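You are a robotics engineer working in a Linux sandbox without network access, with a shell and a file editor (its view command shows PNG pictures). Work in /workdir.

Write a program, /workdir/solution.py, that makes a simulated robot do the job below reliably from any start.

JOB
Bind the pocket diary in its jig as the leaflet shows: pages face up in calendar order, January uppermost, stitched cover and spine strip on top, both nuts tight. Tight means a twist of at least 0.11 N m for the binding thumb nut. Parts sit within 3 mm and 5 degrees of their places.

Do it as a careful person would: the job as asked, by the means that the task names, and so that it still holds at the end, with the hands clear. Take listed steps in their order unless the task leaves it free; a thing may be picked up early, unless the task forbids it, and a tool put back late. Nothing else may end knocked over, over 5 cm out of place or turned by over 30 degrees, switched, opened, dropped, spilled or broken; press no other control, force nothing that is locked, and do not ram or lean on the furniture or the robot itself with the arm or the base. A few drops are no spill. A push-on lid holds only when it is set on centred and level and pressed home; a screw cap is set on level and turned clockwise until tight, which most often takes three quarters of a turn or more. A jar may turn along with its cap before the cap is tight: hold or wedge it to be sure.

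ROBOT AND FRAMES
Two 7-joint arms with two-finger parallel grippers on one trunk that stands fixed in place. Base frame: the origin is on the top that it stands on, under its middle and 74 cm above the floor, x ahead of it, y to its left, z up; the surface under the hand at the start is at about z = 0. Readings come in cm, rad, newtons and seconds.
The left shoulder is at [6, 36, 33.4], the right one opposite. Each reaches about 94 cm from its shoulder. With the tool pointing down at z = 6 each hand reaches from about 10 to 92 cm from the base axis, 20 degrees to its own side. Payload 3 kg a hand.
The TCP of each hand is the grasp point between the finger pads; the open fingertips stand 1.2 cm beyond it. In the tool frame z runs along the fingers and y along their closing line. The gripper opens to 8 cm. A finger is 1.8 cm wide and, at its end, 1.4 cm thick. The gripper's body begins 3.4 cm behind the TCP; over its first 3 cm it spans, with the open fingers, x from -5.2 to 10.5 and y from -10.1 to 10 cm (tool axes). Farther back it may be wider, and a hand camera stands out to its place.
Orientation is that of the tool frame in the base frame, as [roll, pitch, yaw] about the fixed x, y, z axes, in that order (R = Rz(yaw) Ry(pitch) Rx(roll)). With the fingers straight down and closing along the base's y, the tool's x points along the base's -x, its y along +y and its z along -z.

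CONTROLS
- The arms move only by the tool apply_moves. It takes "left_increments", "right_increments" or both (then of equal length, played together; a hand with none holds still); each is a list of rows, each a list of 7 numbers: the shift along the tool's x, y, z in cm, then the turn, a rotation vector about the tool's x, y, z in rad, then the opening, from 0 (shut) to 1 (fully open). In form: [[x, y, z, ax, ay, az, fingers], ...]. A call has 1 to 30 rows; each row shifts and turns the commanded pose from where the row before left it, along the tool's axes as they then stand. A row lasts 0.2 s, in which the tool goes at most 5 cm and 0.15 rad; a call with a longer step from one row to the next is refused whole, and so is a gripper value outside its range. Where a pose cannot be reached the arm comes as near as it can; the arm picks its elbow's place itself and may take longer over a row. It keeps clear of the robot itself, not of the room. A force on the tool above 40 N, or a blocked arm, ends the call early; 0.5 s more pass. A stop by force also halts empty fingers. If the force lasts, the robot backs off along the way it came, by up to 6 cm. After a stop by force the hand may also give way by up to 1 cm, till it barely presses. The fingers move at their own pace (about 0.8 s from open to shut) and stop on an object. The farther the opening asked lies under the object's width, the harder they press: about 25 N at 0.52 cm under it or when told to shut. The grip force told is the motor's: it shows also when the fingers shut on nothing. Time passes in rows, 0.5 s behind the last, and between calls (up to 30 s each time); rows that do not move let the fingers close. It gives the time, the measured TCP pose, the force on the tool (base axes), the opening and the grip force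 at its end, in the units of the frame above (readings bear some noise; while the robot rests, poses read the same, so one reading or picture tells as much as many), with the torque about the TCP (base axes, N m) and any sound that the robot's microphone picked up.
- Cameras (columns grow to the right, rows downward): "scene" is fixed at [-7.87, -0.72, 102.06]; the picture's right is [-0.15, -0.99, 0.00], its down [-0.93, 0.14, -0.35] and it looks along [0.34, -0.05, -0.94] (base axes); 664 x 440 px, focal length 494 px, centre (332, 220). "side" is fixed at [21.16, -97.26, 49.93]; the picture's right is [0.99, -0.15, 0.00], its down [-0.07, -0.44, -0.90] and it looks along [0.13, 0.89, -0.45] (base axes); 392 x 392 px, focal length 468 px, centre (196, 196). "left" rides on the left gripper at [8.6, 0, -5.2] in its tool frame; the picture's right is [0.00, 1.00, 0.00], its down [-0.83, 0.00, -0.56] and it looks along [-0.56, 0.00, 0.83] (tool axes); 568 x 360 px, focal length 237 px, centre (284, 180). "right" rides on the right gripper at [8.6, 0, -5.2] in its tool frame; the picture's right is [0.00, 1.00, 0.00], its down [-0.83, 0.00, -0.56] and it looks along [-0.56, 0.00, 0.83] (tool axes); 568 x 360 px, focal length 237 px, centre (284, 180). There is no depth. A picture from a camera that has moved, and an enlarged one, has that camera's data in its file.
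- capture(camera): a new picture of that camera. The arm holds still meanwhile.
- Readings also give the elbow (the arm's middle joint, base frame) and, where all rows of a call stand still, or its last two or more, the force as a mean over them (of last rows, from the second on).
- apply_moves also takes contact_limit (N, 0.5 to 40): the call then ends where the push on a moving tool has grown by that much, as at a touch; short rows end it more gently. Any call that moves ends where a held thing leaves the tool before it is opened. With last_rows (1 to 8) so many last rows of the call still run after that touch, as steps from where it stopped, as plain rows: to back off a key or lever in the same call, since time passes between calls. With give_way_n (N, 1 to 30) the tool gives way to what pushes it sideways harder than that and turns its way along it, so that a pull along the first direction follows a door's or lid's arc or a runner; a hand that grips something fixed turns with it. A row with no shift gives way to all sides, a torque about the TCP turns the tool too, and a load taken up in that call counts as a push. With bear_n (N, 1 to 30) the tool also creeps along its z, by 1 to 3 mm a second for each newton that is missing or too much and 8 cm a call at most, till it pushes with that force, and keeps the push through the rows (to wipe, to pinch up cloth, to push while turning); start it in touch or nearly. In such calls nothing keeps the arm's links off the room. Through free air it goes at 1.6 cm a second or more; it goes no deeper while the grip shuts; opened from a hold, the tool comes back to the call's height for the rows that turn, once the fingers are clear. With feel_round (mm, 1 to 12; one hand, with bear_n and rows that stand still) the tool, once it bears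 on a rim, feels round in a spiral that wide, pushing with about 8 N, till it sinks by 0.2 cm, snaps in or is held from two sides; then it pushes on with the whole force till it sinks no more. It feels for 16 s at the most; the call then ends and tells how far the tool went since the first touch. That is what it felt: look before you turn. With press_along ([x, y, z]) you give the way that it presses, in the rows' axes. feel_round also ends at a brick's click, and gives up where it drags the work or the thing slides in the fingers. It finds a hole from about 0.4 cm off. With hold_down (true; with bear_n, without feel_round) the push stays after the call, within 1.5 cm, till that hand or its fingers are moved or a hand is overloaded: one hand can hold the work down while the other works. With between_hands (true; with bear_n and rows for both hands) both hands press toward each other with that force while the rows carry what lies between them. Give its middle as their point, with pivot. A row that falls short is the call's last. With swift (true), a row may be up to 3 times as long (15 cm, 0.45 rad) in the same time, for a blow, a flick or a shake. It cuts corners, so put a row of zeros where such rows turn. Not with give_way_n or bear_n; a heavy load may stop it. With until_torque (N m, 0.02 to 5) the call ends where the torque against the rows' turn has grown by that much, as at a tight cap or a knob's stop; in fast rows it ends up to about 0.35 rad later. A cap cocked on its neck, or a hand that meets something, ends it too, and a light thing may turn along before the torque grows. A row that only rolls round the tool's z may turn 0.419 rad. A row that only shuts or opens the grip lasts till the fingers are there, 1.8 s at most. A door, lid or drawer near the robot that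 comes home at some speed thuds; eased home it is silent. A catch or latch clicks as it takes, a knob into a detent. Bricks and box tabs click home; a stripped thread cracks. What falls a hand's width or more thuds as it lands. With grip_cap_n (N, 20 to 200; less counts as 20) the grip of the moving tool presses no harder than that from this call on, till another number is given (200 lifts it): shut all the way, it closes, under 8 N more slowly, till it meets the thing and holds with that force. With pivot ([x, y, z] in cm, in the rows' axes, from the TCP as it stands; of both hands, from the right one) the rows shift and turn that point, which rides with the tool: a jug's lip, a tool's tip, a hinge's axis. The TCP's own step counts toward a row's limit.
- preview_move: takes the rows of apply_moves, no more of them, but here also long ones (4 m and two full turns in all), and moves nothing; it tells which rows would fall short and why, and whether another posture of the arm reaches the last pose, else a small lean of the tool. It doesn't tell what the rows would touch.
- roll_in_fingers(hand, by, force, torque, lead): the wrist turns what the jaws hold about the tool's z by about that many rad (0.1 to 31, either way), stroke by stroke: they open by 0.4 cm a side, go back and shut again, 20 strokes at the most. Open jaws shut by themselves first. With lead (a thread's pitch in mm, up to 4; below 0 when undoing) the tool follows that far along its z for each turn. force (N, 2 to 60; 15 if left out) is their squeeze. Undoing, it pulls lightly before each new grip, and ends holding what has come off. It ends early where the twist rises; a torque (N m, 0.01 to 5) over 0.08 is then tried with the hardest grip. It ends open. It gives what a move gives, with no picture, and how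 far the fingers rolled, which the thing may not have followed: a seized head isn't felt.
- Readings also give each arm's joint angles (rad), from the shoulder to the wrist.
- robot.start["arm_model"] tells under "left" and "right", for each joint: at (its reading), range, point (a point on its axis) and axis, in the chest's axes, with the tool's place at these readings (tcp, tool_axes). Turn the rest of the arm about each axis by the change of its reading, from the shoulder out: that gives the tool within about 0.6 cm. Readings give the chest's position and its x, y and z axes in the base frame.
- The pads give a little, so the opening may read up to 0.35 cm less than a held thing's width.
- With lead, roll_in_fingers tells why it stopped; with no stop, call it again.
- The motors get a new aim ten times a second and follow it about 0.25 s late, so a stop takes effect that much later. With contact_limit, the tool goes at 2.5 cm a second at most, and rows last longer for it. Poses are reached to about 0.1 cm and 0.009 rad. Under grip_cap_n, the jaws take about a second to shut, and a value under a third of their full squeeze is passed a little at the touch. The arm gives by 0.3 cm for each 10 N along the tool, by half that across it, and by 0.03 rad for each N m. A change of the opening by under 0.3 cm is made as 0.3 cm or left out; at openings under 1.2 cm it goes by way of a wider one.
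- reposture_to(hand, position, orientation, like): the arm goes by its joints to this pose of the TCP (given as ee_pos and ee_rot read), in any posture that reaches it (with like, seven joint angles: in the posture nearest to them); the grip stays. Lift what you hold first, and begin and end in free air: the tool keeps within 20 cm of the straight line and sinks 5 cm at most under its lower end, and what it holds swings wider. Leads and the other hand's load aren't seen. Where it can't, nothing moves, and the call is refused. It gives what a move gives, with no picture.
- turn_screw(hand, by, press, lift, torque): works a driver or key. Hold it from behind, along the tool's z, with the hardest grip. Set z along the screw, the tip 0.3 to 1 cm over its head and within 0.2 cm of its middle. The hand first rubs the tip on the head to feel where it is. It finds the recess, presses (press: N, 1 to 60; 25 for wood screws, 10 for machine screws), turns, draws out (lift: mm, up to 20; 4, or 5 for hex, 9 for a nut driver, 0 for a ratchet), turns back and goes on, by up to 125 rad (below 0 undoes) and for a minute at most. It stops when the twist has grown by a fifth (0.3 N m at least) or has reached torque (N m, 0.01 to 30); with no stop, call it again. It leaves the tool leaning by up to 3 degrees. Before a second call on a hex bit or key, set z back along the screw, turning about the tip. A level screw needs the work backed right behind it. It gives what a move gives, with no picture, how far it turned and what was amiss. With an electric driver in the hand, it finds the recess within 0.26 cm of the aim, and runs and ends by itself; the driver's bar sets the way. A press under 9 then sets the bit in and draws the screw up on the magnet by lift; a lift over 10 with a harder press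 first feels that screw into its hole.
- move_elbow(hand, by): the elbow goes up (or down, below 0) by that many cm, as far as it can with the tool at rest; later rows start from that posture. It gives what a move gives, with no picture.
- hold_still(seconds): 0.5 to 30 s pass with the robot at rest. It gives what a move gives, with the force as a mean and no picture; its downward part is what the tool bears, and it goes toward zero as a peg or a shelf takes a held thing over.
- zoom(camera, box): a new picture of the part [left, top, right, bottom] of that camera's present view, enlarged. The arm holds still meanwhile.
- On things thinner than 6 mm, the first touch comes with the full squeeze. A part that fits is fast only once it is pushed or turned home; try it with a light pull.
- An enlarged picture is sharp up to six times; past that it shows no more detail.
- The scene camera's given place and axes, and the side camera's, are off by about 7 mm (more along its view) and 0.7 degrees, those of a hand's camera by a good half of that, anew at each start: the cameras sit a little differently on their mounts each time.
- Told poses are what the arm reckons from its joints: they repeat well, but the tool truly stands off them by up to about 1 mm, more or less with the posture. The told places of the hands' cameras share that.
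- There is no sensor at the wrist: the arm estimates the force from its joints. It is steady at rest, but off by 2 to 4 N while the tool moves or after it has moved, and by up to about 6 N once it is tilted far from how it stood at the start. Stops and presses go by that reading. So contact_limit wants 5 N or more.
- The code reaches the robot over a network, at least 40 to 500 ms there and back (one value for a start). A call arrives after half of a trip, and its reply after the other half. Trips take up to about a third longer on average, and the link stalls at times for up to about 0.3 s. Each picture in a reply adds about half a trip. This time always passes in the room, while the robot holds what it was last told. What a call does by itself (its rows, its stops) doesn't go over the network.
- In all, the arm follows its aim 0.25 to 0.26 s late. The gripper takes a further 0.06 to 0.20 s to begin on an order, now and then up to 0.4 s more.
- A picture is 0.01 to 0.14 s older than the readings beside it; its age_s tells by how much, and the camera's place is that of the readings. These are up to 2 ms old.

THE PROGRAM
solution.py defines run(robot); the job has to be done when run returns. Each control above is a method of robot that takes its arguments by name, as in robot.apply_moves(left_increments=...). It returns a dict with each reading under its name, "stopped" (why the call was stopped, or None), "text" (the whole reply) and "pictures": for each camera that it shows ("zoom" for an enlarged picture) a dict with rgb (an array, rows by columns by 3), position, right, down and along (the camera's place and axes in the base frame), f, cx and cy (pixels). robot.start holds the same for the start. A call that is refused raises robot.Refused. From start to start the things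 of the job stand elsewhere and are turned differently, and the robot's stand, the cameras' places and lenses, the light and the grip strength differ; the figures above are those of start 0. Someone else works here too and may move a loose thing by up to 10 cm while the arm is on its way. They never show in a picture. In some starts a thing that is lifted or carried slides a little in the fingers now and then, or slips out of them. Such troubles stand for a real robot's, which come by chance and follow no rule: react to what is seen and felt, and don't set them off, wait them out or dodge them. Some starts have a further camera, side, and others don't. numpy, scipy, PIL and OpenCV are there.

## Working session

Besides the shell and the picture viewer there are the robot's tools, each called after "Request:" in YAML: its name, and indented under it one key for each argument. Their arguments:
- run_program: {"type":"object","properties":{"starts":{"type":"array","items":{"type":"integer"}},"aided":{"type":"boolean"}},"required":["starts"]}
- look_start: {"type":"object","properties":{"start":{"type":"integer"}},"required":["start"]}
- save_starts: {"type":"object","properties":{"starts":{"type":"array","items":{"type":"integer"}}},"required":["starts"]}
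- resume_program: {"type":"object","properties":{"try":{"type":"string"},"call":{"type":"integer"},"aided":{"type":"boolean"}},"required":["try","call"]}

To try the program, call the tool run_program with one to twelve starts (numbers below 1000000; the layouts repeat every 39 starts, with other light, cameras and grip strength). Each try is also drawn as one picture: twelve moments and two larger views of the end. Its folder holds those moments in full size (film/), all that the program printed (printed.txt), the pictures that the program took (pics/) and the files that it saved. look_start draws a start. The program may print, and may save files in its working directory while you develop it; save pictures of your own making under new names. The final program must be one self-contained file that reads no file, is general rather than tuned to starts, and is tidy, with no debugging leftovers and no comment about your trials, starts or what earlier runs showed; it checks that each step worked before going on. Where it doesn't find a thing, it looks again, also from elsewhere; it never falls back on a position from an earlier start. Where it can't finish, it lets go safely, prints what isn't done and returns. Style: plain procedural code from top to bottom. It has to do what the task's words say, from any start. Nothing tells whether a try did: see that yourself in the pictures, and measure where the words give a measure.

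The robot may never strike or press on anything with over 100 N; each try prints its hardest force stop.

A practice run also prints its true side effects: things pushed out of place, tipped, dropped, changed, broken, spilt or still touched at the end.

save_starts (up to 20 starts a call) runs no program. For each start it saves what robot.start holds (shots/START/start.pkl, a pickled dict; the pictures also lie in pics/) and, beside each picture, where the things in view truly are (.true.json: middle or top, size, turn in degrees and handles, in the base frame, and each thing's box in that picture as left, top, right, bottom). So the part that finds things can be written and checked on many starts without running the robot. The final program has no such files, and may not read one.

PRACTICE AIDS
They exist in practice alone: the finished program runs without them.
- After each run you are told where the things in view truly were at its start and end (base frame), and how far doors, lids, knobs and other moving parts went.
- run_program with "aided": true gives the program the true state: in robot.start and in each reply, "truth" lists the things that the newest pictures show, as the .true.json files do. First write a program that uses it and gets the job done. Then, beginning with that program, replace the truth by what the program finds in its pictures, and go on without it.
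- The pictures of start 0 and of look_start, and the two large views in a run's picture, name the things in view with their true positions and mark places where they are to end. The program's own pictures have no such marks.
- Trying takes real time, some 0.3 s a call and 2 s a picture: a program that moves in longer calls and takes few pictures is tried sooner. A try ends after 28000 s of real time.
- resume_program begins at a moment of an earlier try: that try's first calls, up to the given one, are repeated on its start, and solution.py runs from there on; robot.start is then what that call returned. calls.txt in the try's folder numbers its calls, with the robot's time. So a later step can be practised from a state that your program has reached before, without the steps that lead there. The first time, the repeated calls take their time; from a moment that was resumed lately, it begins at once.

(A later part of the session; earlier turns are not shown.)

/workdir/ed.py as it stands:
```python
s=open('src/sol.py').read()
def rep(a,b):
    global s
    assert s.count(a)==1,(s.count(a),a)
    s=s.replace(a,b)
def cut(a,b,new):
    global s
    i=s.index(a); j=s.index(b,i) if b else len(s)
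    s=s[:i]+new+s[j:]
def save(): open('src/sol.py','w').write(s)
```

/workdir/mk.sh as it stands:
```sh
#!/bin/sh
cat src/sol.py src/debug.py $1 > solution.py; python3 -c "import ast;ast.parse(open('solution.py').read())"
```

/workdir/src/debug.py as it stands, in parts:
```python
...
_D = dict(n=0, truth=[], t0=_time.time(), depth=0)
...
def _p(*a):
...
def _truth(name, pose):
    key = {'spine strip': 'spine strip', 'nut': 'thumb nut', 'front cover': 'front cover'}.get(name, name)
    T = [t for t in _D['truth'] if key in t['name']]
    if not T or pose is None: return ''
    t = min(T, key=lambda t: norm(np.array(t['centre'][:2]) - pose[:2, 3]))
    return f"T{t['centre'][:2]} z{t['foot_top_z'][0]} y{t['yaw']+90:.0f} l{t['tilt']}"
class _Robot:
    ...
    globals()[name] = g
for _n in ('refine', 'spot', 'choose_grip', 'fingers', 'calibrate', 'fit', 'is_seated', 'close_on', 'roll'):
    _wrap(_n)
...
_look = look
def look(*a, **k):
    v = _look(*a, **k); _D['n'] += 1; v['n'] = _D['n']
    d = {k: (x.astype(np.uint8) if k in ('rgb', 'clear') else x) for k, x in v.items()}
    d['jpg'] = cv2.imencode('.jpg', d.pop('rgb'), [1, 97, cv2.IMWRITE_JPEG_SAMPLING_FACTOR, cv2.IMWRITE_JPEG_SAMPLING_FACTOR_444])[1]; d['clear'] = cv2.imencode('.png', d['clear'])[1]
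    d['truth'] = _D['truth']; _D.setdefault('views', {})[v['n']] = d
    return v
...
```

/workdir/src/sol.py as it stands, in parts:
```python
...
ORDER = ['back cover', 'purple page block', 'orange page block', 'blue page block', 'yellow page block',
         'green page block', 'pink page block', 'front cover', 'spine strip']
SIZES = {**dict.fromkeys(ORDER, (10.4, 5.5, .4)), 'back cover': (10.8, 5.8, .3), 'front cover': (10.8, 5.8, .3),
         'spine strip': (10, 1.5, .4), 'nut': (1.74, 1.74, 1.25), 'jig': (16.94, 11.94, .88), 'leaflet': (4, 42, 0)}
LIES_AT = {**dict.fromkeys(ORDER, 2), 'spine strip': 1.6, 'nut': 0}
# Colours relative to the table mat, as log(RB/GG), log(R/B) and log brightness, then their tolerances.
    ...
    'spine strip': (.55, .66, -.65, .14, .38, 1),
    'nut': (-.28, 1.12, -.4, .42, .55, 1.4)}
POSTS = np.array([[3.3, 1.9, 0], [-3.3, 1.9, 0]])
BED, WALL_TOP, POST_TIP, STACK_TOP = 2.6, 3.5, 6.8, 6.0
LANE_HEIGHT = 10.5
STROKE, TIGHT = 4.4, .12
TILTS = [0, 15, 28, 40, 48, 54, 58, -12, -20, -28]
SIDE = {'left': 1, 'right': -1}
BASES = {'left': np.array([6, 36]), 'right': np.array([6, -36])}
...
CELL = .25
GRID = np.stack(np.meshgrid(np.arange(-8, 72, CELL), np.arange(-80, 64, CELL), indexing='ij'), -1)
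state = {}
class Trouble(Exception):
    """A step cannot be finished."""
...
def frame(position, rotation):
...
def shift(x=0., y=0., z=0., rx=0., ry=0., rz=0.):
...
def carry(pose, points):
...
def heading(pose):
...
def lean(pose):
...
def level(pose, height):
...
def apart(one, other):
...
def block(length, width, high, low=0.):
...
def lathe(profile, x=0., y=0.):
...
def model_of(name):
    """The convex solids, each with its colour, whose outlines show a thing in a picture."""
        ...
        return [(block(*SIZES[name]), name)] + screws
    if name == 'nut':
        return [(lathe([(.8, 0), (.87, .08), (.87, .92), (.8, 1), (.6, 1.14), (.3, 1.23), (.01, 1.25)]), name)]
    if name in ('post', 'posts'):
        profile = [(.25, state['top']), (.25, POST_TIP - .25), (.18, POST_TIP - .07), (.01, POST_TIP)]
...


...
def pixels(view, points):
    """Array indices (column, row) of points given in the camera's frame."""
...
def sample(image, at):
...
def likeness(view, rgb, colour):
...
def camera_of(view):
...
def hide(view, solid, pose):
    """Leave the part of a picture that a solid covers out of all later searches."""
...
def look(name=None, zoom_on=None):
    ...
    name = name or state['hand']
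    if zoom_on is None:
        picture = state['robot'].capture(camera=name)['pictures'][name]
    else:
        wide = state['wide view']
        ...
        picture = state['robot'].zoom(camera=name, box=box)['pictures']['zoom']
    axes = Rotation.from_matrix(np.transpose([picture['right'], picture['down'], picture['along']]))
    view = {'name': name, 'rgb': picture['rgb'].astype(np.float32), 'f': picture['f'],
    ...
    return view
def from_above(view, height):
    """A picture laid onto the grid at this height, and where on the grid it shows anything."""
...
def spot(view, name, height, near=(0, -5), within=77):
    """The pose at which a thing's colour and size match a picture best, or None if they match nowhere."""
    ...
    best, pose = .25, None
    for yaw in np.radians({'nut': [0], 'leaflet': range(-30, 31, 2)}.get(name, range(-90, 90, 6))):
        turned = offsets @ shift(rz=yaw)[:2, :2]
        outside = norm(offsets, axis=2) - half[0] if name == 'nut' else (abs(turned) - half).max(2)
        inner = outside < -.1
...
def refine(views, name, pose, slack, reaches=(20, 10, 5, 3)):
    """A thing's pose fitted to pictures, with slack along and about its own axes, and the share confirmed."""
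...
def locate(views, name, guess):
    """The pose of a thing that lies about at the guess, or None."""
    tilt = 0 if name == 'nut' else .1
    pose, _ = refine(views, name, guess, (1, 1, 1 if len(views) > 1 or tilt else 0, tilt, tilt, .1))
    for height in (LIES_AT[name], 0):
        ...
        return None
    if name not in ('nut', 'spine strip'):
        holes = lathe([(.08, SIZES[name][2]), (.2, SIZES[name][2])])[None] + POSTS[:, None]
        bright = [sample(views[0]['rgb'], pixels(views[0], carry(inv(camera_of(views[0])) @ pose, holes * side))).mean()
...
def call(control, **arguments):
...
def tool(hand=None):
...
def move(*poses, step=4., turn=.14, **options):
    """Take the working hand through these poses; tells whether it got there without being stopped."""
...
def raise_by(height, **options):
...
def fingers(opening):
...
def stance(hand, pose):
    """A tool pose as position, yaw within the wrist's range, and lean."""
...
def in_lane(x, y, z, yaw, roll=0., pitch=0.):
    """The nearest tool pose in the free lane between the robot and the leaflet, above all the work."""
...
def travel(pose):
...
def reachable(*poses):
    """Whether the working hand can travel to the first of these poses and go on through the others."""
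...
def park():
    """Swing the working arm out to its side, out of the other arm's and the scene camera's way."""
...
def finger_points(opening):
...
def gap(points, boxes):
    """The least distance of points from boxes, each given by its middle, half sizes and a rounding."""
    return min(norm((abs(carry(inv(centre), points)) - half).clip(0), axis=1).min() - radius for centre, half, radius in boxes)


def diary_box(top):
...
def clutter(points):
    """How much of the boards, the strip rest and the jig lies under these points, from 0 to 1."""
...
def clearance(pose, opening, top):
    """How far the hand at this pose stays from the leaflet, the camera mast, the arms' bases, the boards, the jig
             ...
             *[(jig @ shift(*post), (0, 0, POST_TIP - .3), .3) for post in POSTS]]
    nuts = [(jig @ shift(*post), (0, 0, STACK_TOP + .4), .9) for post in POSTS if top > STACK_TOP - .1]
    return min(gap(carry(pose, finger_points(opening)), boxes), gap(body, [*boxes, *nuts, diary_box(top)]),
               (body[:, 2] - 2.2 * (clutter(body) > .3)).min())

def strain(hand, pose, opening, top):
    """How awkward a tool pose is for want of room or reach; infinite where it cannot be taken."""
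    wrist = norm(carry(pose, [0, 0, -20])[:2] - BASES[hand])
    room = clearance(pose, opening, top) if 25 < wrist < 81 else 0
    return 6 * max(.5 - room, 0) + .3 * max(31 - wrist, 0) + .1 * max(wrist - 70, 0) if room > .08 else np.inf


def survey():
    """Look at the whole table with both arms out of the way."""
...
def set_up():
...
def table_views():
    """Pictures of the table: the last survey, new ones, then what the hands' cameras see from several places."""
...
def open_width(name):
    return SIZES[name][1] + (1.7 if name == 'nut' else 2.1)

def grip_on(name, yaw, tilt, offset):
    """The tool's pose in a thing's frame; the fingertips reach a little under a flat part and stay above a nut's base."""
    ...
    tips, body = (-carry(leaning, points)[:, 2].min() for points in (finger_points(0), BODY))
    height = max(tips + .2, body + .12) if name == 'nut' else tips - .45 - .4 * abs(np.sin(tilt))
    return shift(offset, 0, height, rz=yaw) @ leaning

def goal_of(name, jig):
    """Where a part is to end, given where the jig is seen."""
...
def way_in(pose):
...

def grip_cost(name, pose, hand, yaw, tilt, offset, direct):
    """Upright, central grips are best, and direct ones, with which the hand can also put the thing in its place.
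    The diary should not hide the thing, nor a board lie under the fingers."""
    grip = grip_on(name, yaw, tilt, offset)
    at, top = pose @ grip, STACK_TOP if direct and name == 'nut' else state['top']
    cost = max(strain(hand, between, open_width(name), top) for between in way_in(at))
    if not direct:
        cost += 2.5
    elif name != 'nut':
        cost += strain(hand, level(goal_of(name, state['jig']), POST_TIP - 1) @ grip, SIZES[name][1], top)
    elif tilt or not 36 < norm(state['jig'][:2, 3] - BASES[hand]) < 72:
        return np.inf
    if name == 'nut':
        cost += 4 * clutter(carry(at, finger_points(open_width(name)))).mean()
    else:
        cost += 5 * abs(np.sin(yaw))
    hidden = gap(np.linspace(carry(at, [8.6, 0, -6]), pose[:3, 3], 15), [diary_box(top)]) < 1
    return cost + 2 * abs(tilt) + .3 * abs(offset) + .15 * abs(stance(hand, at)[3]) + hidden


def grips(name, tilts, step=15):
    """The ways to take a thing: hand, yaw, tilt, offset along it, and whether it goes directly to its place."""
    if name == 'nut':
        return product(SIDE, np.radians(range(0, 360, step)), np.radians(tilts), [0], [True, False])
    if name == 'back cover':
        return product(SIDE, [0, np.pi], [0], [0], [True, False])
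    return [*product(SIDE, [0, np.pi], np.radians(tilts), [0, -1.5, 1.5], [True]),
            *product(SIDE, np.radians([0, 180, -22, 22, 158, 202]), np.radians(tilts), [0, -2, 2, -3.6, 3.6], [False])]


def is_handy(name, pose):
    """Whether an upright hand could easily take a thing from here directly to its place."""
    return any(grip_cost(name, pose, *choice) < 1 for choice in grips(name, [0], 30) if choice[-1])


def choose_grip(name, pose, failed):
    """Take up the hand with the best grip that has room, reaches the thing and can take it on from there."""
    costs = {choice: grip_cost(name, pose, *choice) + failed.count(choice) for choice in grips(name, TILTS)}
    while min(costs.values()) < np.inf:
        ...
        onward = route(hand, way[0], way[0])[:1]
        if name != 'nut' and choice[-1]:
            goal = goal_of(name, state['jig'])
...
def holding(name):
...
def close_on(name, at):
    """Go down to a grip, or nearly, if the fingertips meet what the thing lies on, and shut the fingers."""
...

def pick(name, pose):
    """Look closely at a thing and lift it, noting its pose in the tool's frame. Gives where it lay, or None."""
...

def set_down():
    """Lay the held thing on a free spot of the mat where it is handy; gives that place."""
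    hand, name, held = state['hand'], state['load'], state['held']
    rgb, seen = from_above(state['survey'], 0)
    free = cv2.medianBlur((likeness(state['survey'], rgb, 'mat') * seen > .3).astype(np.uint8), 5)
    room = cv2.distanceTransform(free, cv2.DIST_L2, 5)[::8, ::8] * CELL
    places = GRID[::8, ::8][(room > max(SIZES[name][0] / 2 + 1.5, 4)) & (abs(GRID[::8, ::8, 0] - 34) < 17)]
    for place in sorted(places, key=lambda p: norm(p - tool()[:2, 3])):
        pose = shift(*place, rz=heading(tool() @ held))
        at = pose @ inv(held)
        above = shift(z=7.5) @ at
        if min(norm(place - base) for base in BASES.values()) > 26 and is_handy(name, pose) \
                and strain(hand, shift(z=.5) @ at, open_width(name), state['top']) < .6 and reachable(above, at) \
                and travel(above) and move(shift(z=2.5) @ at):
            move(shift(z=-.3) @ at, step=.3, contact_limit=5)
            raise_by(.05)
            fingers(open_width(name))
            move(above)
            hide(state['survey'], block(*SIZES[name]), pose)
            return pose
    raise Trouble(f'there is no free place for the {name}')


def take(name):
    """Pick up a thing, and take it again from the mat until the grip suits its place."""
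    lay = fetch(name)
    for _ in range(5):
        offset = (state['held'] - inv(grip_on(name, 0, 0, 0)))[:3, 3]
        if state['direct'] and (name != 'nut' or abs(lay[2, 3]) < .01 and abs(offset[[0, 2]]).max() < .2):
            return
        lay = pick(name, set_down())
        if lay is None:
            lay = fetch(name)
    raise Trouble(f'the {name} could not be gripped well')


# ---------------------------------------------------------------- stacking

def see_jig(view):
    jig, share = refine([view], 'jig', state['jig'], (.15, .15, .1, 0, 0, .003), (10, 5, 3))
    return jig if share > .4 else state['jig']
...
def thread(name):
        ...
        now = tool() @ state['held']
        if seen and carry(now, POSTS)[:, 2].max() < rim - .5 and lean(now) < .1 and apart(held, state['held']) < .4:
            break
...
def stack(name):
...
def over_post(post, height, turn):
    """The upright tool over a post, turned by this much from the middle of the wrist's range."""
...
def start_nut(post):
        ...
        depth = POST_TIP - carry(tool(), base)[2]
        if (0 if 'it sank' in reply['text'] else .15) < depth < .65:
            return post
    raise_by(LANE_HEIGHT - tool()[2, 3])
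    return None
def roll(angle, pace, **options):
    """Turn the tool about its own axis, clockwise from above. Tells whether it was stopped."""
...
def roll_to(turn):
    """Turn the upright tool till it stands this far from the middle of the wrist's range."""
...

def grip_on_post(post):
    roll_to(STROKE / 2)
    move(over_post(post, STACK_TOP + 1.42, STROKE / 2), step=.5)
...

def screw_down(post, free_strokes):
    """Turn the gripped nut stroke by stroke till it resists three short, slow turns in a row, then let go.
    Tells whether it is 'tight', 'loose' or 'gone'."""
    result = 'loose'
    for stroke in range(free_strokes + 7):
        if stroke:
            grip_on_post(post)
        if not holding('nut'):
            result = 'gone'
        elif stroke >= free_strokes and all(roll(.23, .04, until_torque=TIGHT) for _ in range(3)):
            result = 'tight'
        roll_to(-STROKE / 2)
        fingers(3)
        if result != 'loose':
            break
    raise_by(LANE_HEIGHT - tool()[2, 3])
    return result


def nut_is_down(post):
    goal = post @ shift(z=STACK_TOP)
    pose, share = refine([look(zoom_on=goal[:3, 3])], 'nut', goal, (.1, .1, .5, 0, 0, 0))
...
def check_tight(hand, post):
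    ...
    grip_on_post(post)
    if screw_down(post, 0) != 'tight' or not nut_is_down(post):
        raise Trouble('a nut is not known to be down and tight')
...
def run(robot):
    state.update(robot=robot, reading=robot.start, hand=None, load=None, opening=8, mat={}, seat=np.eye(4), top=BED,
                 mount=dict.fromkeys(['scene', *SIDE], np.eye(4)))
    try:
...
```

```bash
cd /workdir && cat > edit5.py <<'E'
exec(open('ed.py').read())
# nut attitudes
rep("""         'spine strip': (10, 1.5, .4), 'nut': (1.74, 1.74, 1.25), 'jig': (16.94, 11.94, .88), 'leaflet': (4, 42, 0)}
LIES_AT = {**dict.fromkeys(ORDER, 2), 'spine strip': 1.6, 'nut': 0}""",
"""         'spine strip': (10, 1.5, .4), **dict.fromkeys(NUTS, (1.74, 1.74, 1.25)), 'jig': (16.94, 11.94, .88),
         'leaflet': (4, 42, 0)}
LIES_AT = {**dict.fromkeys(ORDER, 2), 'spine strip': 1.6, **dict.fromkeys(NUTS, 0)}""")
rep("SIZES = {**","NUTS = ['nut', 'lying nut', 'upturned nut']\nSIZES = {**")
rep("""    'nut': (-.28, 1.12, -.4, .42, .55, 1.4)}""","""    **dict.fromkeys(NUTS, (-.28, 1.12, -.4, .42, .55, 1.4))}""")
rep("""    if name == 'nut':
        return [(lathe([(.8, 0), (.87, .08), (.87, .92), (.8, 1), (.6, 1.14), (.3, 1.23), (.01, 1.25)]), name)]
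""","""    if name in NUTS:
        rests = [np.eye(4), shift(.6, 0, .87, ry=-np.pi / 2), shift(z=1.25, rx=np.pi)][NUTS.index(name)]
        return [(carry(rests, lathe([(.74, 0), (.87, .14), (.87, .92), (.8, 1), (.6, 1.14), (.3, 1.23), (.01, 1.25)])), name)]
""")
cut("def look(","    axes = Rotation.from_matrix(np.transpose",'''def look(name=None, zoom_on=None, times=2):
    """Take a picture, by default with the working hand, and if asked enlarged around a point."""
    name = name or state['hand']
    if zoom_on is None:
        picture = state['robot'].capture(camera=name)['pictures'][name]
    else:
        wide = state['wide view'][name]
        size = 2 * wide['centre'] + 1
        half = size / 2 / times
        moved = wide['tool'] @ inv(tool()) if name in SIDE else np.eye(4)
        middle = pixels(wide, carry(inv(camera_of(wide)) @ moved, zoom_on)).clip(half, size - half)
        box = np.r_[middle - half, middle + half].astype(int).tolist()
        picture = state['robot'].zoom(camera=name, box=box)['pictures']['zoom']
''')
rep("""        if zoom_on is None:
            state['wide view'] = view
""","""    if zoom_on is None:
        state['wide view'][name] = view
""")
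rep("for yaw in np.radians({'nut': [0], 'leaflet': range(-30, 31, 2)}.get(name, range(-90, 90, 6))):",
    "for yaw in np.radians([0] if name in NUTS else range(-30, 31, 2) if name == 'leaflet' else range(-90, 90, 6)):")
rep("outside = norm(offsets, axis=2) - half[0] if name == 'nut' else","outside = norm(offsets, axis=2) - half[0] if name in NUTS else")
rep("    tilt = 0 if name == 'nut' else .1\n","    tilt = 0 if name in NUTS else .1\n")
rep("    if name not in ('nut', 'spine strip'):\n","    if name in ORDER[:-1]:\n")
rep("""    return min(norm((abs(carry(inv(centre), points)) - half).clip(0), axis=1).min() - radius for centre, half, radius in boxes)
""","""    beyond = [(abs(carry(inv(centre), points)) - half, radius) for centre, half, radius in boxes]
    return min((norm(by.clip(0), axis=1) + by.max(1).clip(None, 0)).min() - radius for by, radius in beyond)
""")
rep("""    nuts = [(jig @ shift(*post), (0, 0, STACK_TOP + .4), .9) for post in POSTS if top > STACK_TOP - .1]
    return min(gap(carry(pose, finger_points(opening)), boxes), gap(body, [*boxes, *nuts, diary_box(top)]),
""","""    boxes += [(jig @ shift(*post), (0, 0, STACK_TOP + .4), .9) for post in POSTS if top > STACK_TOP - .1]
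    return min(gap(carry(pose, finger_points(opening)), boxes), gap(body, [*boxes, diary_box(top)]),
""")
rep("""    room = clearance(pose, opening, top) if 25 < wrist < 81 else 0
    return 6 * max(.5 - room, 0) + .3 * max(31 - wrist, 0) + .1 * max(wrist - 70, 0) if room > .08 else np.inf
""","""    room = clearance(pose, opening, top) if 25 < wrist < 81 else -np.inf
    if room < -.3:
        return np.inf
    return 6 * max(.5 - room, 0) + 30 * max(.1 - room, 0) + .3 * max(31 - wrist, 0) + .1 * max(wrist - 70, 0)
""")
rep("(1.7 if name == 'nut' else 2.1)","(1.7 if name in NUTS else 2.1)")
rep("""    height = max(tips + .2, body + .12) if name == 'nut' else tips - .45 - .4 * abs(np.sin(tilt))
""","""    under = (.3 if name == 'spine strip' else .45) + .4 * abs(np.sin(tilt))
    height = max(tips + .2, body + .12) if name in NUTS else tips - under
""")
cut("def grip_cost(","def is_handy(",'''def grip_cost(name, pose, hand, yaw, tilt, offset, direct):
    """Upright, central grips are best, and direct ones, with which the hand can also put the thing in its place,
    or turn a fallen nut over. The diary should not hide the thing, nor a board lie under the fingers."""
    grip = grip_on(name, yaw, tilt, offset)
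    at, top = pose @ grip, STACK_TOP if direct and name == 'nut' else state['top']
    cost = 2 * abs(tilt) + .3 * abs(offset) + .15 * abs(stance(hand, at)[3]) + (0 if direct else 2.5)
    if name in ORDER:
        cost += 5 * abs(np.sin(yaw))
        if direct:
            cost += strain(hand, level(goal_of(name, state['jig']), POST_TIP - 1) @ grip, SIZES[name][1], top)
    elif direct and name == 'nut' and not 36 < norm(state['jig'][:2, 3] - BASES[hand]) < 72:
        return np.inf
    else:
        cost += 4 * clutter(carry(at, finger_points(open_width(name)))).mean()
    hidden = gap(np.linspace(carry(at, [8.6, 0, -6]), pose[:3, 3] + [0, 0, .8], 15), [diary_box(top)]) < .7
    return cost + hidden + max(strain(hand, between, open_width(name), top) for between in way_in(at))


def grips(name):
    """The ways to take a thing: hand, yaw, tilt, offset along it, and whether that is direct."""
    around, along = range(0, 360, 15), [0, 180]
    direct, other = {
        'nut': [(around, [0], [0]), (around, TILTS, [0])],
        'lying nut': [([0], [0, -12, -20], [0]), (along, TILTS, [0])],
        'upturned nut': [(around, [-28], [0]), (around, TILTS, [0])],
        'back cover': [(along, [0], [0])] * 2,
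    }.get(name, [(along, TILTS, [0, -1.5, 1.5]), (along + [-22, 22, 158, 202], TILTS, [0, -2, 2, -3.6, 3.6])])
    return [choice for kind, (yaws, tilts, offsets) in [(True, direct), (False, other)]
            for choice in product(SIDE, np.radians(yaws), np.radians(tilts), offsets, [kind])]


''')
cut("def is_handy(","def choose_grip(",'''def is_handy(name, pose):
    """Whether a hand could easily take a thing from here with a direct grip."""
    return any(grip_cost(name, pose, *choice) < 1 + 2 * abs(choice[2]) * (name in NUTS) for choice in grips(name) if choice[-1])


''')
rep("for choice in grips(name, TILTS)}","for choice in grips(name)}")
rep("        if name != 'nut' and choice[-1]:","        if name in ORDER and choice[-1]:")
cut("def pick(","def set_down(",'''def find_near(view, name, pose):
    """A thing's pose in a hand's picture, where it was expected or else near by, at whatever height; or None."""
    eye = camera_of(view)[:3, 3]
    for within, height in product([3, 14], dict.fromkeys([pose[2, 3], 0, 2, 4])):
        guess = spot(view, name, height, pose[:2, 3], within) if height < eye[2] - 5 else None
        if guess is not None:
            turn = heading(pose) - heading(guess)
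            found = locate([view], name, guess @ shift(rz=turn if name in NUTS else np.pi * (np.cos(turn) < 0)))
            if found is not None:
                return found
    return None


def pick(name, pose):
    """Look closely at a thing and lift it, noting its pose in the tool's frame. Gives where it lay, or None."""
    failed = []
    for _ in range(5):
        choice, grip = choose_grip(name, pose, failed)
        state['opening'] = open_width(name)
        if not travel(way_in(pose @ grip)[0]):
            failed.append(choice)
            continue
        views = [look()]
        hide_posts(views[0], name)
        planned, pose = pose, find_near(views[0], name, pose)
        if pose is None:
            return None
        if apart(pose, planned) > 2 or np.cos(heading(pose) - heading(planned)) < .95:
            continue
        move(way_in(pose @ grip)[1], contact_limit=8)
        views.append(look())
        planned, pose = pose, locate(views, name, pose)
        if pose is None:
            pose = planned
        elif close_on(name, pose @ grip):
            lay = pose
            if name in ORDER:
                squared = pose @ shift(choice[3], rz=np.arctan(np.tan(choice[1]))) @ shift(-choice[3])
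                lay, _ = refine([look()], name, squared, (.3, .3, 0, 0, 0, .05))
            state.update(load=name, held=inv(tool()) @ lay, direct=choice[-1])
            raise_by(1)
            move(way_in(pose @ grip)[0])
            if holding(name):
                return lay
        failed.append(choice)
        fingers(open_width(name))
        move(way_in(pose @ grip)[0])
    return None


def hide_posts(view, name):
    """Keep the brass posts and the nuts on them from being taken for a loose thing."""
    for post in POSTS:
        hide(view, block(2.3, 2.3, POST_TIP + .7, STACK_TOP if name in NUTS else POST_TIP), state['jig'] @ shift(*post))


def resting_place(view, pose):
    """What seems to lie at this pose may rest nearer to the camera, on the diary or on the jig's base."""
    eye, seen = camera_of(view)[:3, 3], carry(pose, [0, 0, .5])
    for height, half in [(min(state['top'], STACK_TOP - .4), (5.4, 2.9)), (1, np.divide(SIZES['jig'][:2], 2))]:
        point = eye + (seen - eye) * (eye[2] - height - .5) / (eye[2] - seen[2])
        if np.all(abs(carry(inv(state['jig']), point)[:2]) < half):
            return shift(*point[:2], height, rz=heading(pose))
    return pose


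def search(view, name, *area):
    """Where a thing lies loose in a picture, or None; the next search of that picture passes over it."""
    hide(view, block(30, 44, 0) + [15, 0, 0], state['leaflet'] @ shift(-2, ry=-1.1))
    if name in NUTS:
        hide_posts(view, name)
    pose = spot(view, name, LIES_AT[name], *area)
    if pose is None:
        return None
    hide(view, block(*np.add(SIZES[name], .5)), pose)
    return resting_place(view, pose)


def how_nut_rests(pose):
    """Tell from above whether a nut stands upright, lies on its side or shows its hole. Gives that name and its pose."""
    park()
    view = look('scene', pose[:3, 3], 6)
    fits = [(name, *refine([view], name, pose @ shift(rz=yaw), (.5, .5, 0, 0, 0, .15), (10, 5, 3, 2)))
            for name, yaw in [('nut', 0), *product(['lying nut'], np.radians(range(0, 360, 30)))]]
    name, pose, share = max(fits, key=lambda fitted: fitted[2] + .1 * (fitted[0] == 'nut'))
    hole, face = (sample(view['rgb'], pixels(view, carry(inv(camera_of(view)) @ pose, lathe([(r, 1.25)]))[None])).mean()
                  for r in (.1, .5))
    return 'upturned nut' if name == 'nut' and hole < .55 * face else name, pose


def fetch(name):
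    """Find a thing and pick it up. Gives where it lay."""
    for view in table_views():
        pose = search(view, name)
        if pose is not None:
            lay = pick(*how_nut_rests(pose) if name == 'nut' and view['name'] == 'scene' else (name, pose))
            if lay is not None:
                return lay
    raise Trouble(f'the {name} was not found or could not be picked up')


''')
cut("def set_down(","# ---------------------------------------------------------------- stacking",'''def set_down():
    """Lay the held thing on a free spot of the mat where it is handy; gives that place."""
    hand, name, held = state['hand'], state['load'], state['held']
    rgb, seen = from_above(state['survey'], 0)
    free = cv2.medianBlur((likeness(state['survey'], rgb, 'mat') * seen > .3).astype(np.uint8), 5)
    room = cv2.distanceTransform(free, cv2.DIST_L2, 5)[::8, ::8] * CELL
    places = [place for place in GRID[::8, ::8][room > max(SIZES[name][0] / 2 + 1.5, 4)]
              if 17 < place[0] < 51 and min(norm(place - base) for base in BASES.values()) > 26]
    options = product(places, [0, -np.pi / 2, np.pi / 2])
    for place, turn in sorted(options, key=lambda option: norm(option[0] - tool()[:2, 3]) + 10 * abs(option[1])):
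        pose = shift(*place, rz=heading(tool() @ held) + turn)
        at = pose @ inv(held)
        above = shift(z=7.5) @ at
        if strain(hand, shift(z=.5) @ at, open_width(name), state['top']) < .6 and is_handy(name, pose) \\
                and reachable(above, at) and travel(above) and move(shift(z=2.5) @ at):
            move(shift(z=-.3) @ at, step=.3, contact_limit=5)
            raise_by(.05)
            fingers(open_width(name))
            move(above)
            hide(state['survey'], block(*SIZES[name]), pose)
            return pose
    raise Trouble(f'there is no free place for the {name}')


def take(name):
    """Pick up a thing, and take it again from the mat until the grip suits its place.
    A fallen nut is turned over by setting it down with the hand leaning the other way."""
    lay = fetch(name)
    for _ in range(10):
        if state['load'] != name:
            if state['direct']:
                state.update(load=name, held=inv(grip_on(name, 0, np.radians(53), 0)))
            set_down()
            lay = None
        elif state['direct'] and (name in ORDER or abs(lay[2, 3]) < .01 and abs(state['held'][2, 3] - 1.4) < .25):
            return
        else:
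            lay = pick(name, set_down())
        if lay is None:
            survey()
            lay = fetch(name)
    raise Trouble(f'the {name} could not be gripped well')


''')
rep("< rim - .5 and lean(now)","< rim - .3 and lean(now)")
cut("def grip_on_post(","def nut_is_down(",'''def screw_down(post, free_strokes):
    """Turn the nut on a post stroke by stroke till it resists three short, slow turns in a row.
    Tells whether it is 'tight', 'loose' or 'gone'."""
    result = 'loose'
    for stroke in range(free_strokes + 7):
        roll_to(STROKE / 2)
        move(over_post(post, STACK_TOP + 1.42, STROKE / 2), step=.5)
        fingers(0)
        if not holding('nut'):
            result = 'gone'
        elif stroke >= free_strokes and all(roll(.23, .04, until_torque=TIGHT) for _ in range(3)):
            result = 'tight'
        roll_to(-STROKE / 2)
        fingers(3)
        if result != 'loose':
            break
    raise_by(LANE_HEIGHT - tool()[2, 3])
    return result


''')
rep("""< depth < .65:
            return post""","""< depth < .65:
            fingers(3)
            return post""")
rep("    grip_on_post(post)\n    if screw_down","    if screw_down")
rep("""    state.update(robot=robot, reading=robot.start, hand=None, load=None, opening=8, mat={}, seat=np.eye(4), top=BED,
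""","""    state.update(robot=robot, reading=robot.start, hand=None, load=None, opening=8, mat={}, wide={}, seat=np.eye(4), top=BED,
""")
s=s.replace("state['wide view'][name]","state['wide'][name]")
rep("        hide_posts(views[0], name)\n","        if name in NUTS:\n            hide_posts(views[0])\n")
rep("def hide_posts(view, name):","def hide_posts(view):")
rep("        hide_posts(view, name)\n","        hide_posts(view)\n")
rep("STACK_TOP if name in NUTS else POST_TIP), state['jig'] @ shift(*post))","state['top']), state['jig'] @ shift(*post))")
save()
E
python3 edit5.py; cat > exp/t6.py <<'E'

def run(robot):
    robot = _Robot(robot)
    state.update(robot=robot, reading=robot.start, hand=None, load=None, opening=8, mat={}, wide={}, seat=np.eye(4), top=BED, mount=dict.fromkeys(['scene', *SIDE], np.eye(4)))
    rng = np.random.default_rng(int(robot.start['left_ee_pos'][0] * 100))
    try:
        set_up()
        stack(ORDER[0])
        for k in range(4):
            take('nut')
            _p('TAKEN', [(t['centre'], t['tilt']) for t in look()['truth'] if 'nut' in t['name'] and t['centre'][2] > 3])
            travel(in_lane(40, state['jig'][1, 3] + rng.choice([-1, 1]) * 38, 10, 0))
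            fingers(3); call('hold_still', seconds=1)
            survey()
            for t in [t for t in _D['truth'] if 'nut' in t['name']]:
                _p('DROPPED', t['centre'], t['tilt'], how_nut_rests(shift(*t['centre'][:2], 0))[0])
                if t['tilt'] < 10: hide(state['survey'], block(3, 3, 2), shift(*t['centre'][:2], 0))
            if all(t['tilt'] < 10 for t in _D['truth'] if 'nut' in t['name']): survey()
    except Exception:
        print(_tb.format_exc()[-300:])
    _pickle.dump((_D.get('views'), {k: state.get(k) for k in ('mat', 'mount', 'jig', 'leaflet', 'seat', 'top')}), open('x_views.pkl', 'wb'))
E
sed -i "s/'is_seated', 'close_on', 'roll')/'is_seated', 'close_on', 'roll', 'how_nut_rests')/; s/'nut': 'thumb nut',/**dict.fromkeys(NUTS, 'thumb nut'),/" src/debug.py; ./mk.sh exp/t6.py
```

```text
(no output)
```

Request:
run_program:
  starts: [0,11,26,32]
  aided: true

```text
start 0: the program ran to its end; ended at 136 s after 76 calls; force stops 0; side effects: hw nut1 is still touched; picture: runs/033_start0/film.png
truly, at the start (base frame, cm): back cover middle [37.4, 14.1, 4.1], turned -80.0 degrees; purple page block middle [22.3, -26.4, 2.2], turned -89.0 degrees; orange page block middle [22.2, 20.5, 2.2], turned -80.0 degrees; blue page block middle [35.9, -17.2, 2.2], turned -89.0 degrees; yellow page block middle [23.9, 11.6, 2.2], turned -80.0 degrees; green page block middle [36.1, -26.2, 2.2], turned -89.0 degrees; pink page block middle [35.8, 23.0, 2.2], turned -80.0 degrees; stitched front cover middle [22.1, -17.4, 2.2], turned -89.0 degrees; spine strip middle [37.3, -37.5, 1.8], turned -97.0 degrees; binding thumb nut middle [47.4, -21.9, 0.6], turned -172.0 degrees; binding thumb nut middle [38.3,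 -49.5, 0.6], turned -27.0 degrees; strip rest middle [32.3, -36.9, 0.8], turned -97.0 degrees; leaflet middle [63.0, -0.4, 13.3], turned -98.0 degrees; gathering board middle [29.1, -21.8, 1.0], turned -89.0 degrees; cotton reel middle [67.6, -55.0, 2.8], turned -90.0 degrees; cotton reel middle [62.6, -62.0, 2.8], turned -90.0 degrees
truly, at the end (base frame, cm): back cover middle [31.6, -5.0, 4.7], turned -90.0 degrees; purple page block middle [22.3, -26.4, 2.2], turned -89.0 degrees; orange page block middle [22.2, 20.5, 2.2], turned -80.0 degrees; blue page block middle [35.9, -17.2, 2.2], turned -89.0 degrees; yellow page block middle [23.9, 11.6, 2.2], turned -80.0 degrees; green page block middle [36.1, -26.2, 2.2], turned -89.0 degrees; pink page block middle [35.8, 23.0, 2.2], turned -80.0 degrees; stitched front cover middle [22.1, -17.4, 2.2], turned -89.0 degrees; spine strip middle [37.3, -37.5, 1.8], turned -97.0 degrees; binding thumb nut middle [47.4, -21.9, 0.6], turned -172.0 degrees; binding thumb nut middle [38.2, -49.6, 8.2], turned -28.0 degrees; strip rest middle [32.3, -36.9, 0.8], turned -97.0 degrees; cotton reel middle [62.6, -62.0, 2.8], turned -90.0 degrees; gathering board middle [29.1, -21.8, 1.0], turned -89.0 degrees; cotton reel middle [67.6, -55.0, 2.8], turned -90.0 degrees
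Traceback (most recent call last):
  File "solution.py", line 1082, in run
    _p('TAKEN', [(t['centre'], t['tilt']) for t in look()['truth'] if 'nut' in t['name'] and t['centre'][2] > 3])
                                                   ~~~~~~^^^^^^^^^
KeyError: 'truth'

start 11: the program ran to its end; ended at 145 s after 76 calls; force stops 0; side effects: hw nut0 is still touched; picture: runs/033_start11/film.png
truly, at the start (base frame, cm): back cover middle [43.4, 22.9, 4.1], turned -78.0 degrees; purple page block middle [23.2, -18.7, 2.2], turned -88.0 degrees; orange page block middle [28.0, 28.8, 2.2], turned -78.0 degrees; blue page block middle [36.7, -9.3, 2.2], turned -88.0 degrees; yellow page block middle [29.9, 20.0, 2.2], turned -78.0 degrees; green page block middle [37.0, -18.3, 2.2], turned -88.0 degrees; pink page block middle [41.5, 31.7, 2.2], turned -78.0 degrees; stitched front cover middle [22.9, -9.7, 2.2], turned -88.0 degrees; spine strip middle [47.8, -29.4, 1.8], turned -72.0 degrees; binding thumb nut middle [21.6, -27.0, 0.6], turned 117.0 degrees; binding thumb nut middle [44.6, 0.3, 0.6], turned -95.0 degrees; leaflet middle [63.1, 12.0, 13.3], turned -93.0 degrees; gathering board middle [35.7, 25.8, 1.0], turned -78.0 degrees; strip rest middle [43.1, -30.9, 0.8], turned -72.0 degrees; cotton reel middle [67.6, -45.0, 2.8], turned -90.0 degrees; gathering board middle [30.0, -14.0, 1.0], turned -88.0 degrees
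truly, at the end (base frame, cm): back cover middle [31.6, 5.0, 4.7], turned -90.0 degrees; purple page block middle [23.2, -18.7, 2.2], turned -88.0 degrees; orange page block middle [28.0, 28.8, 2.2], turned -78.0 degrees; blue page block middle [36.7, -9.3, 2.2], turned -88.0 degrees; yellow page block middle [29.9, 20.0, 2.2], turned -78.0 degrees; green page block middle [37.0, -18.3, 2.2], turned -88.0 degrees; pink page block middle [41.5, 31.7, 2.2], turned -78.0 degrees; stitched front cover middle [22.9, -9.7, 2.2], turned -88.0 degrees; spine strip middle [47.8, -29.4, 1.8], turned -72.0 degrees; binding thumb nut middle [21.5, -26.9, 8.2], turned 117.0 degrees; binding thumb nut middle [44.6, 0.3, 0.6], turned -95.0 degrees; gathering board middle [30.0, -14.0, 1.0], turned -88.0 degrees; strip rest middle [43.1, -30.9, 0.8], turned -72.0 degrees
Traceback (most recent call last):
  File "solution.py", line 1082, in run
    _p('TAKEN', [(t['centre'], t['tilt']) for t in look()['truth'] if 'nut' in t['name'] and t['centre'][2] > 3])
                                                   ~~~~~~^^^^^^^^^
KeyError: 'truth'

start 26: the program ran to its end; ended at 120 s after 78 calls; force stops 0; side effects: hw nut1 is still touched; picture: runs/033_start26/film.png
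truly, at the start (base frame, cm): back cover middle [30.1, 9.8, 4.1], turned -122.0 degrees; purple page block middle [21.7, -26.5, 2.2], turned -95.0 degrees; orange page block middle [23.1, 24.7, 2.2], turned -122.0 degrees; blue page block middle [36.2, -18.7, 2.2], turned -95.0 degrees; yellow page block middle [18.4, 17.1, 2.2], turned -122.0 degrees; green page block middle [35.5, -27.6, 2.2], turned -95.0 degrees; pink page block middle [34.8, 17.5, 2.2], turned -122.0 degrees; stitched front cover middle [22.5, -17.6, 2.2], turned -95.0 degrees; spine strip middle [33.1, -37.9, 1.8], turned -90.0 degrees; binding thumb nut middle [43.0, -50.3, 0.6], turned 4.0 degrees; binding thumb nut middle [42.3, -41.5, 0.6], turned -126.0 degrees; leaflet middle [61.1, 3.5, 13.3], turned -89.0 degrees; gathering board middle [29.0, -22.6, 1.0], turned -95.0 degrees; strip rest middle [28.1, -37.9, 0.8], turned -90.0 degrees; gathering board middle [26.6, 17.2, 1.0], turned -122.0 degrees; cotton reel middle [67.6, -55.0, 2.8], turned -90.0 degrees
truly, at the end (base frame, cm): back cover middle [31.6, -5.0, 4.7], turned -90.0 degrees; purple page block middle [21.7, -26.5, 2.2], turned -95.0 degrees; orange page block middle [23.1, 24.7, 2.2], turned -122.0 degrees; blue page block middle [36.2, -18.7, 2.2], turned -95.0 degrees; yellow page block middle [18.4, 17.1, 2.2], turned -122.0 degrees; green page block middle [35.5, -27.6, 2.2], turned -95.0 degrees; pink page block middle [34.8, 17.5, 2.2], turned -122.0 degrees; stitched front cover middle [22.5, -17.6, 2.2], turned -95.0 degrees; spine strip middle [33.1, -37.9, 1.8], turned -90.0 degrees; binding thumb nut middle [43.0, -50.3, 0.6], turned 4.0 degrees; binding thumb nut middle [42.2, -41.4, 8.2], turned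 -126.0 degrees; strip rest middle [28.1, -37.9, 0.8], turned -90.0 degrees; gathering board middle [29.0, -22.6, 1.0], turned -95.0 degrees; cotton reel middle [67.6, -55.0, 2.8], turned -90.0 degrees; cotton reel middle [62.6, -62.0, 2.8], turned -90.0 degrees
Traceback (most recent call last):
  File "solution.py", line 1082, in run
    _p('TAKEN', [(t['centre'], t['tilt']) for t in look()['truth'] if 'nut' in t['name'] and t['centre'][2] > 3])
                                                   ~~~~~~^^^^^^^^^
KeyError: 'truth'

start 32: the program ran to its end; ended at 145 s after 76 calls; force stops 0; side effects: hw nut1 is still touched; picture: runs/033_start32/film.png
truly, at the start (base frame, cm): back cover middle [41.9, 31.5, 4.1], turned -63.0 degrees; purple page block middle [16.2, -9.3, 2.2], turned -102.0 degrees; orange page block middle [25.5, 33.4, 2.2], turned -63.0 degrees; blue page block middle [31.5, -3.2, 2.2], turned -102.0 degrees; yellow page block middle [29.6, 25.3, 2.2], turned -63.0 degrees; green page block middle [29.7, -12.0, 2.2], turned -102.0 degrees; pink page block middle [37.8, 39.6, 2.2], turned -63.0 degrees; stitched front cover middle [18.0, -0.5, 2.2], turned -102.0 degrees; spine strip middle [33.4, -21.9, 1.8], turned -89.0 degrees; binding thumb nut middle [52.4, -19.2, 0.6], turned -115.0 degrees; binding thumb nut middle [28.2, -29.6, 0.6], turned 145.0 degrees; leaflet middle [61.4, 14.3, 13.3], turned -91.0 degrees; gathering board middle [33.7, 32.4, 1.0], turned -63.0 degrees
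truly, at the end (base frame, cm): back cover middle [31.6, 10.0, 4.7], turned -90.0 degrees; purple page block middle [16.2, -9.3, 2.2], turned -102.0 degrees; orange page block middle [25.5, 33.4, 2.2], turned -63.0 degrees; blue page block middle [31.5, -3.2, 2.2], turned -102.0 degrees; yellow page block middle [29.6, 25.3, 2.2], turned -63.0 degrees; green page block middle [29.7, -12.0, 2.2], turned -102.0 degrees; pink page block middle [37.8, 39.6, 2.2], turned -63.0 degrees; stitched front cover middle [18.0, -0.5, 2.2], turned -102.0 degrees; spine strip middle [33.4, -21.9, 1.8], turned -89.0 degrees; binding thumb nut middle [52.4, -19.2, 0.6], turned -115.0 degrees; binding thumb nut middle [28.1, -29.6, 8.2], turned 145.0 degrees; strip rest middle [28.4, -22.0, 0.8], turned -89.0 degrees; gathering board middle [23.9, -6.3, 1.0], turned -102.0 degrees; cotton reel middle [62.6, -47.0, 2.8], turned -90.0 degrees; cotton reel middle [67.6, -40.0, 2.8], turned -90.0 degrees
Traceback (most recent call last):
  File "solution.py", line 1082, in run
    _p('TAKEN', [(t['centre'], t['tilt']) for t in look()['truth'] if 'nut' in t['name'] and t['centre'][2] > 3])
                                                   ~~~~~~^^^^^^^^^
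KeyError: 'truth'
```

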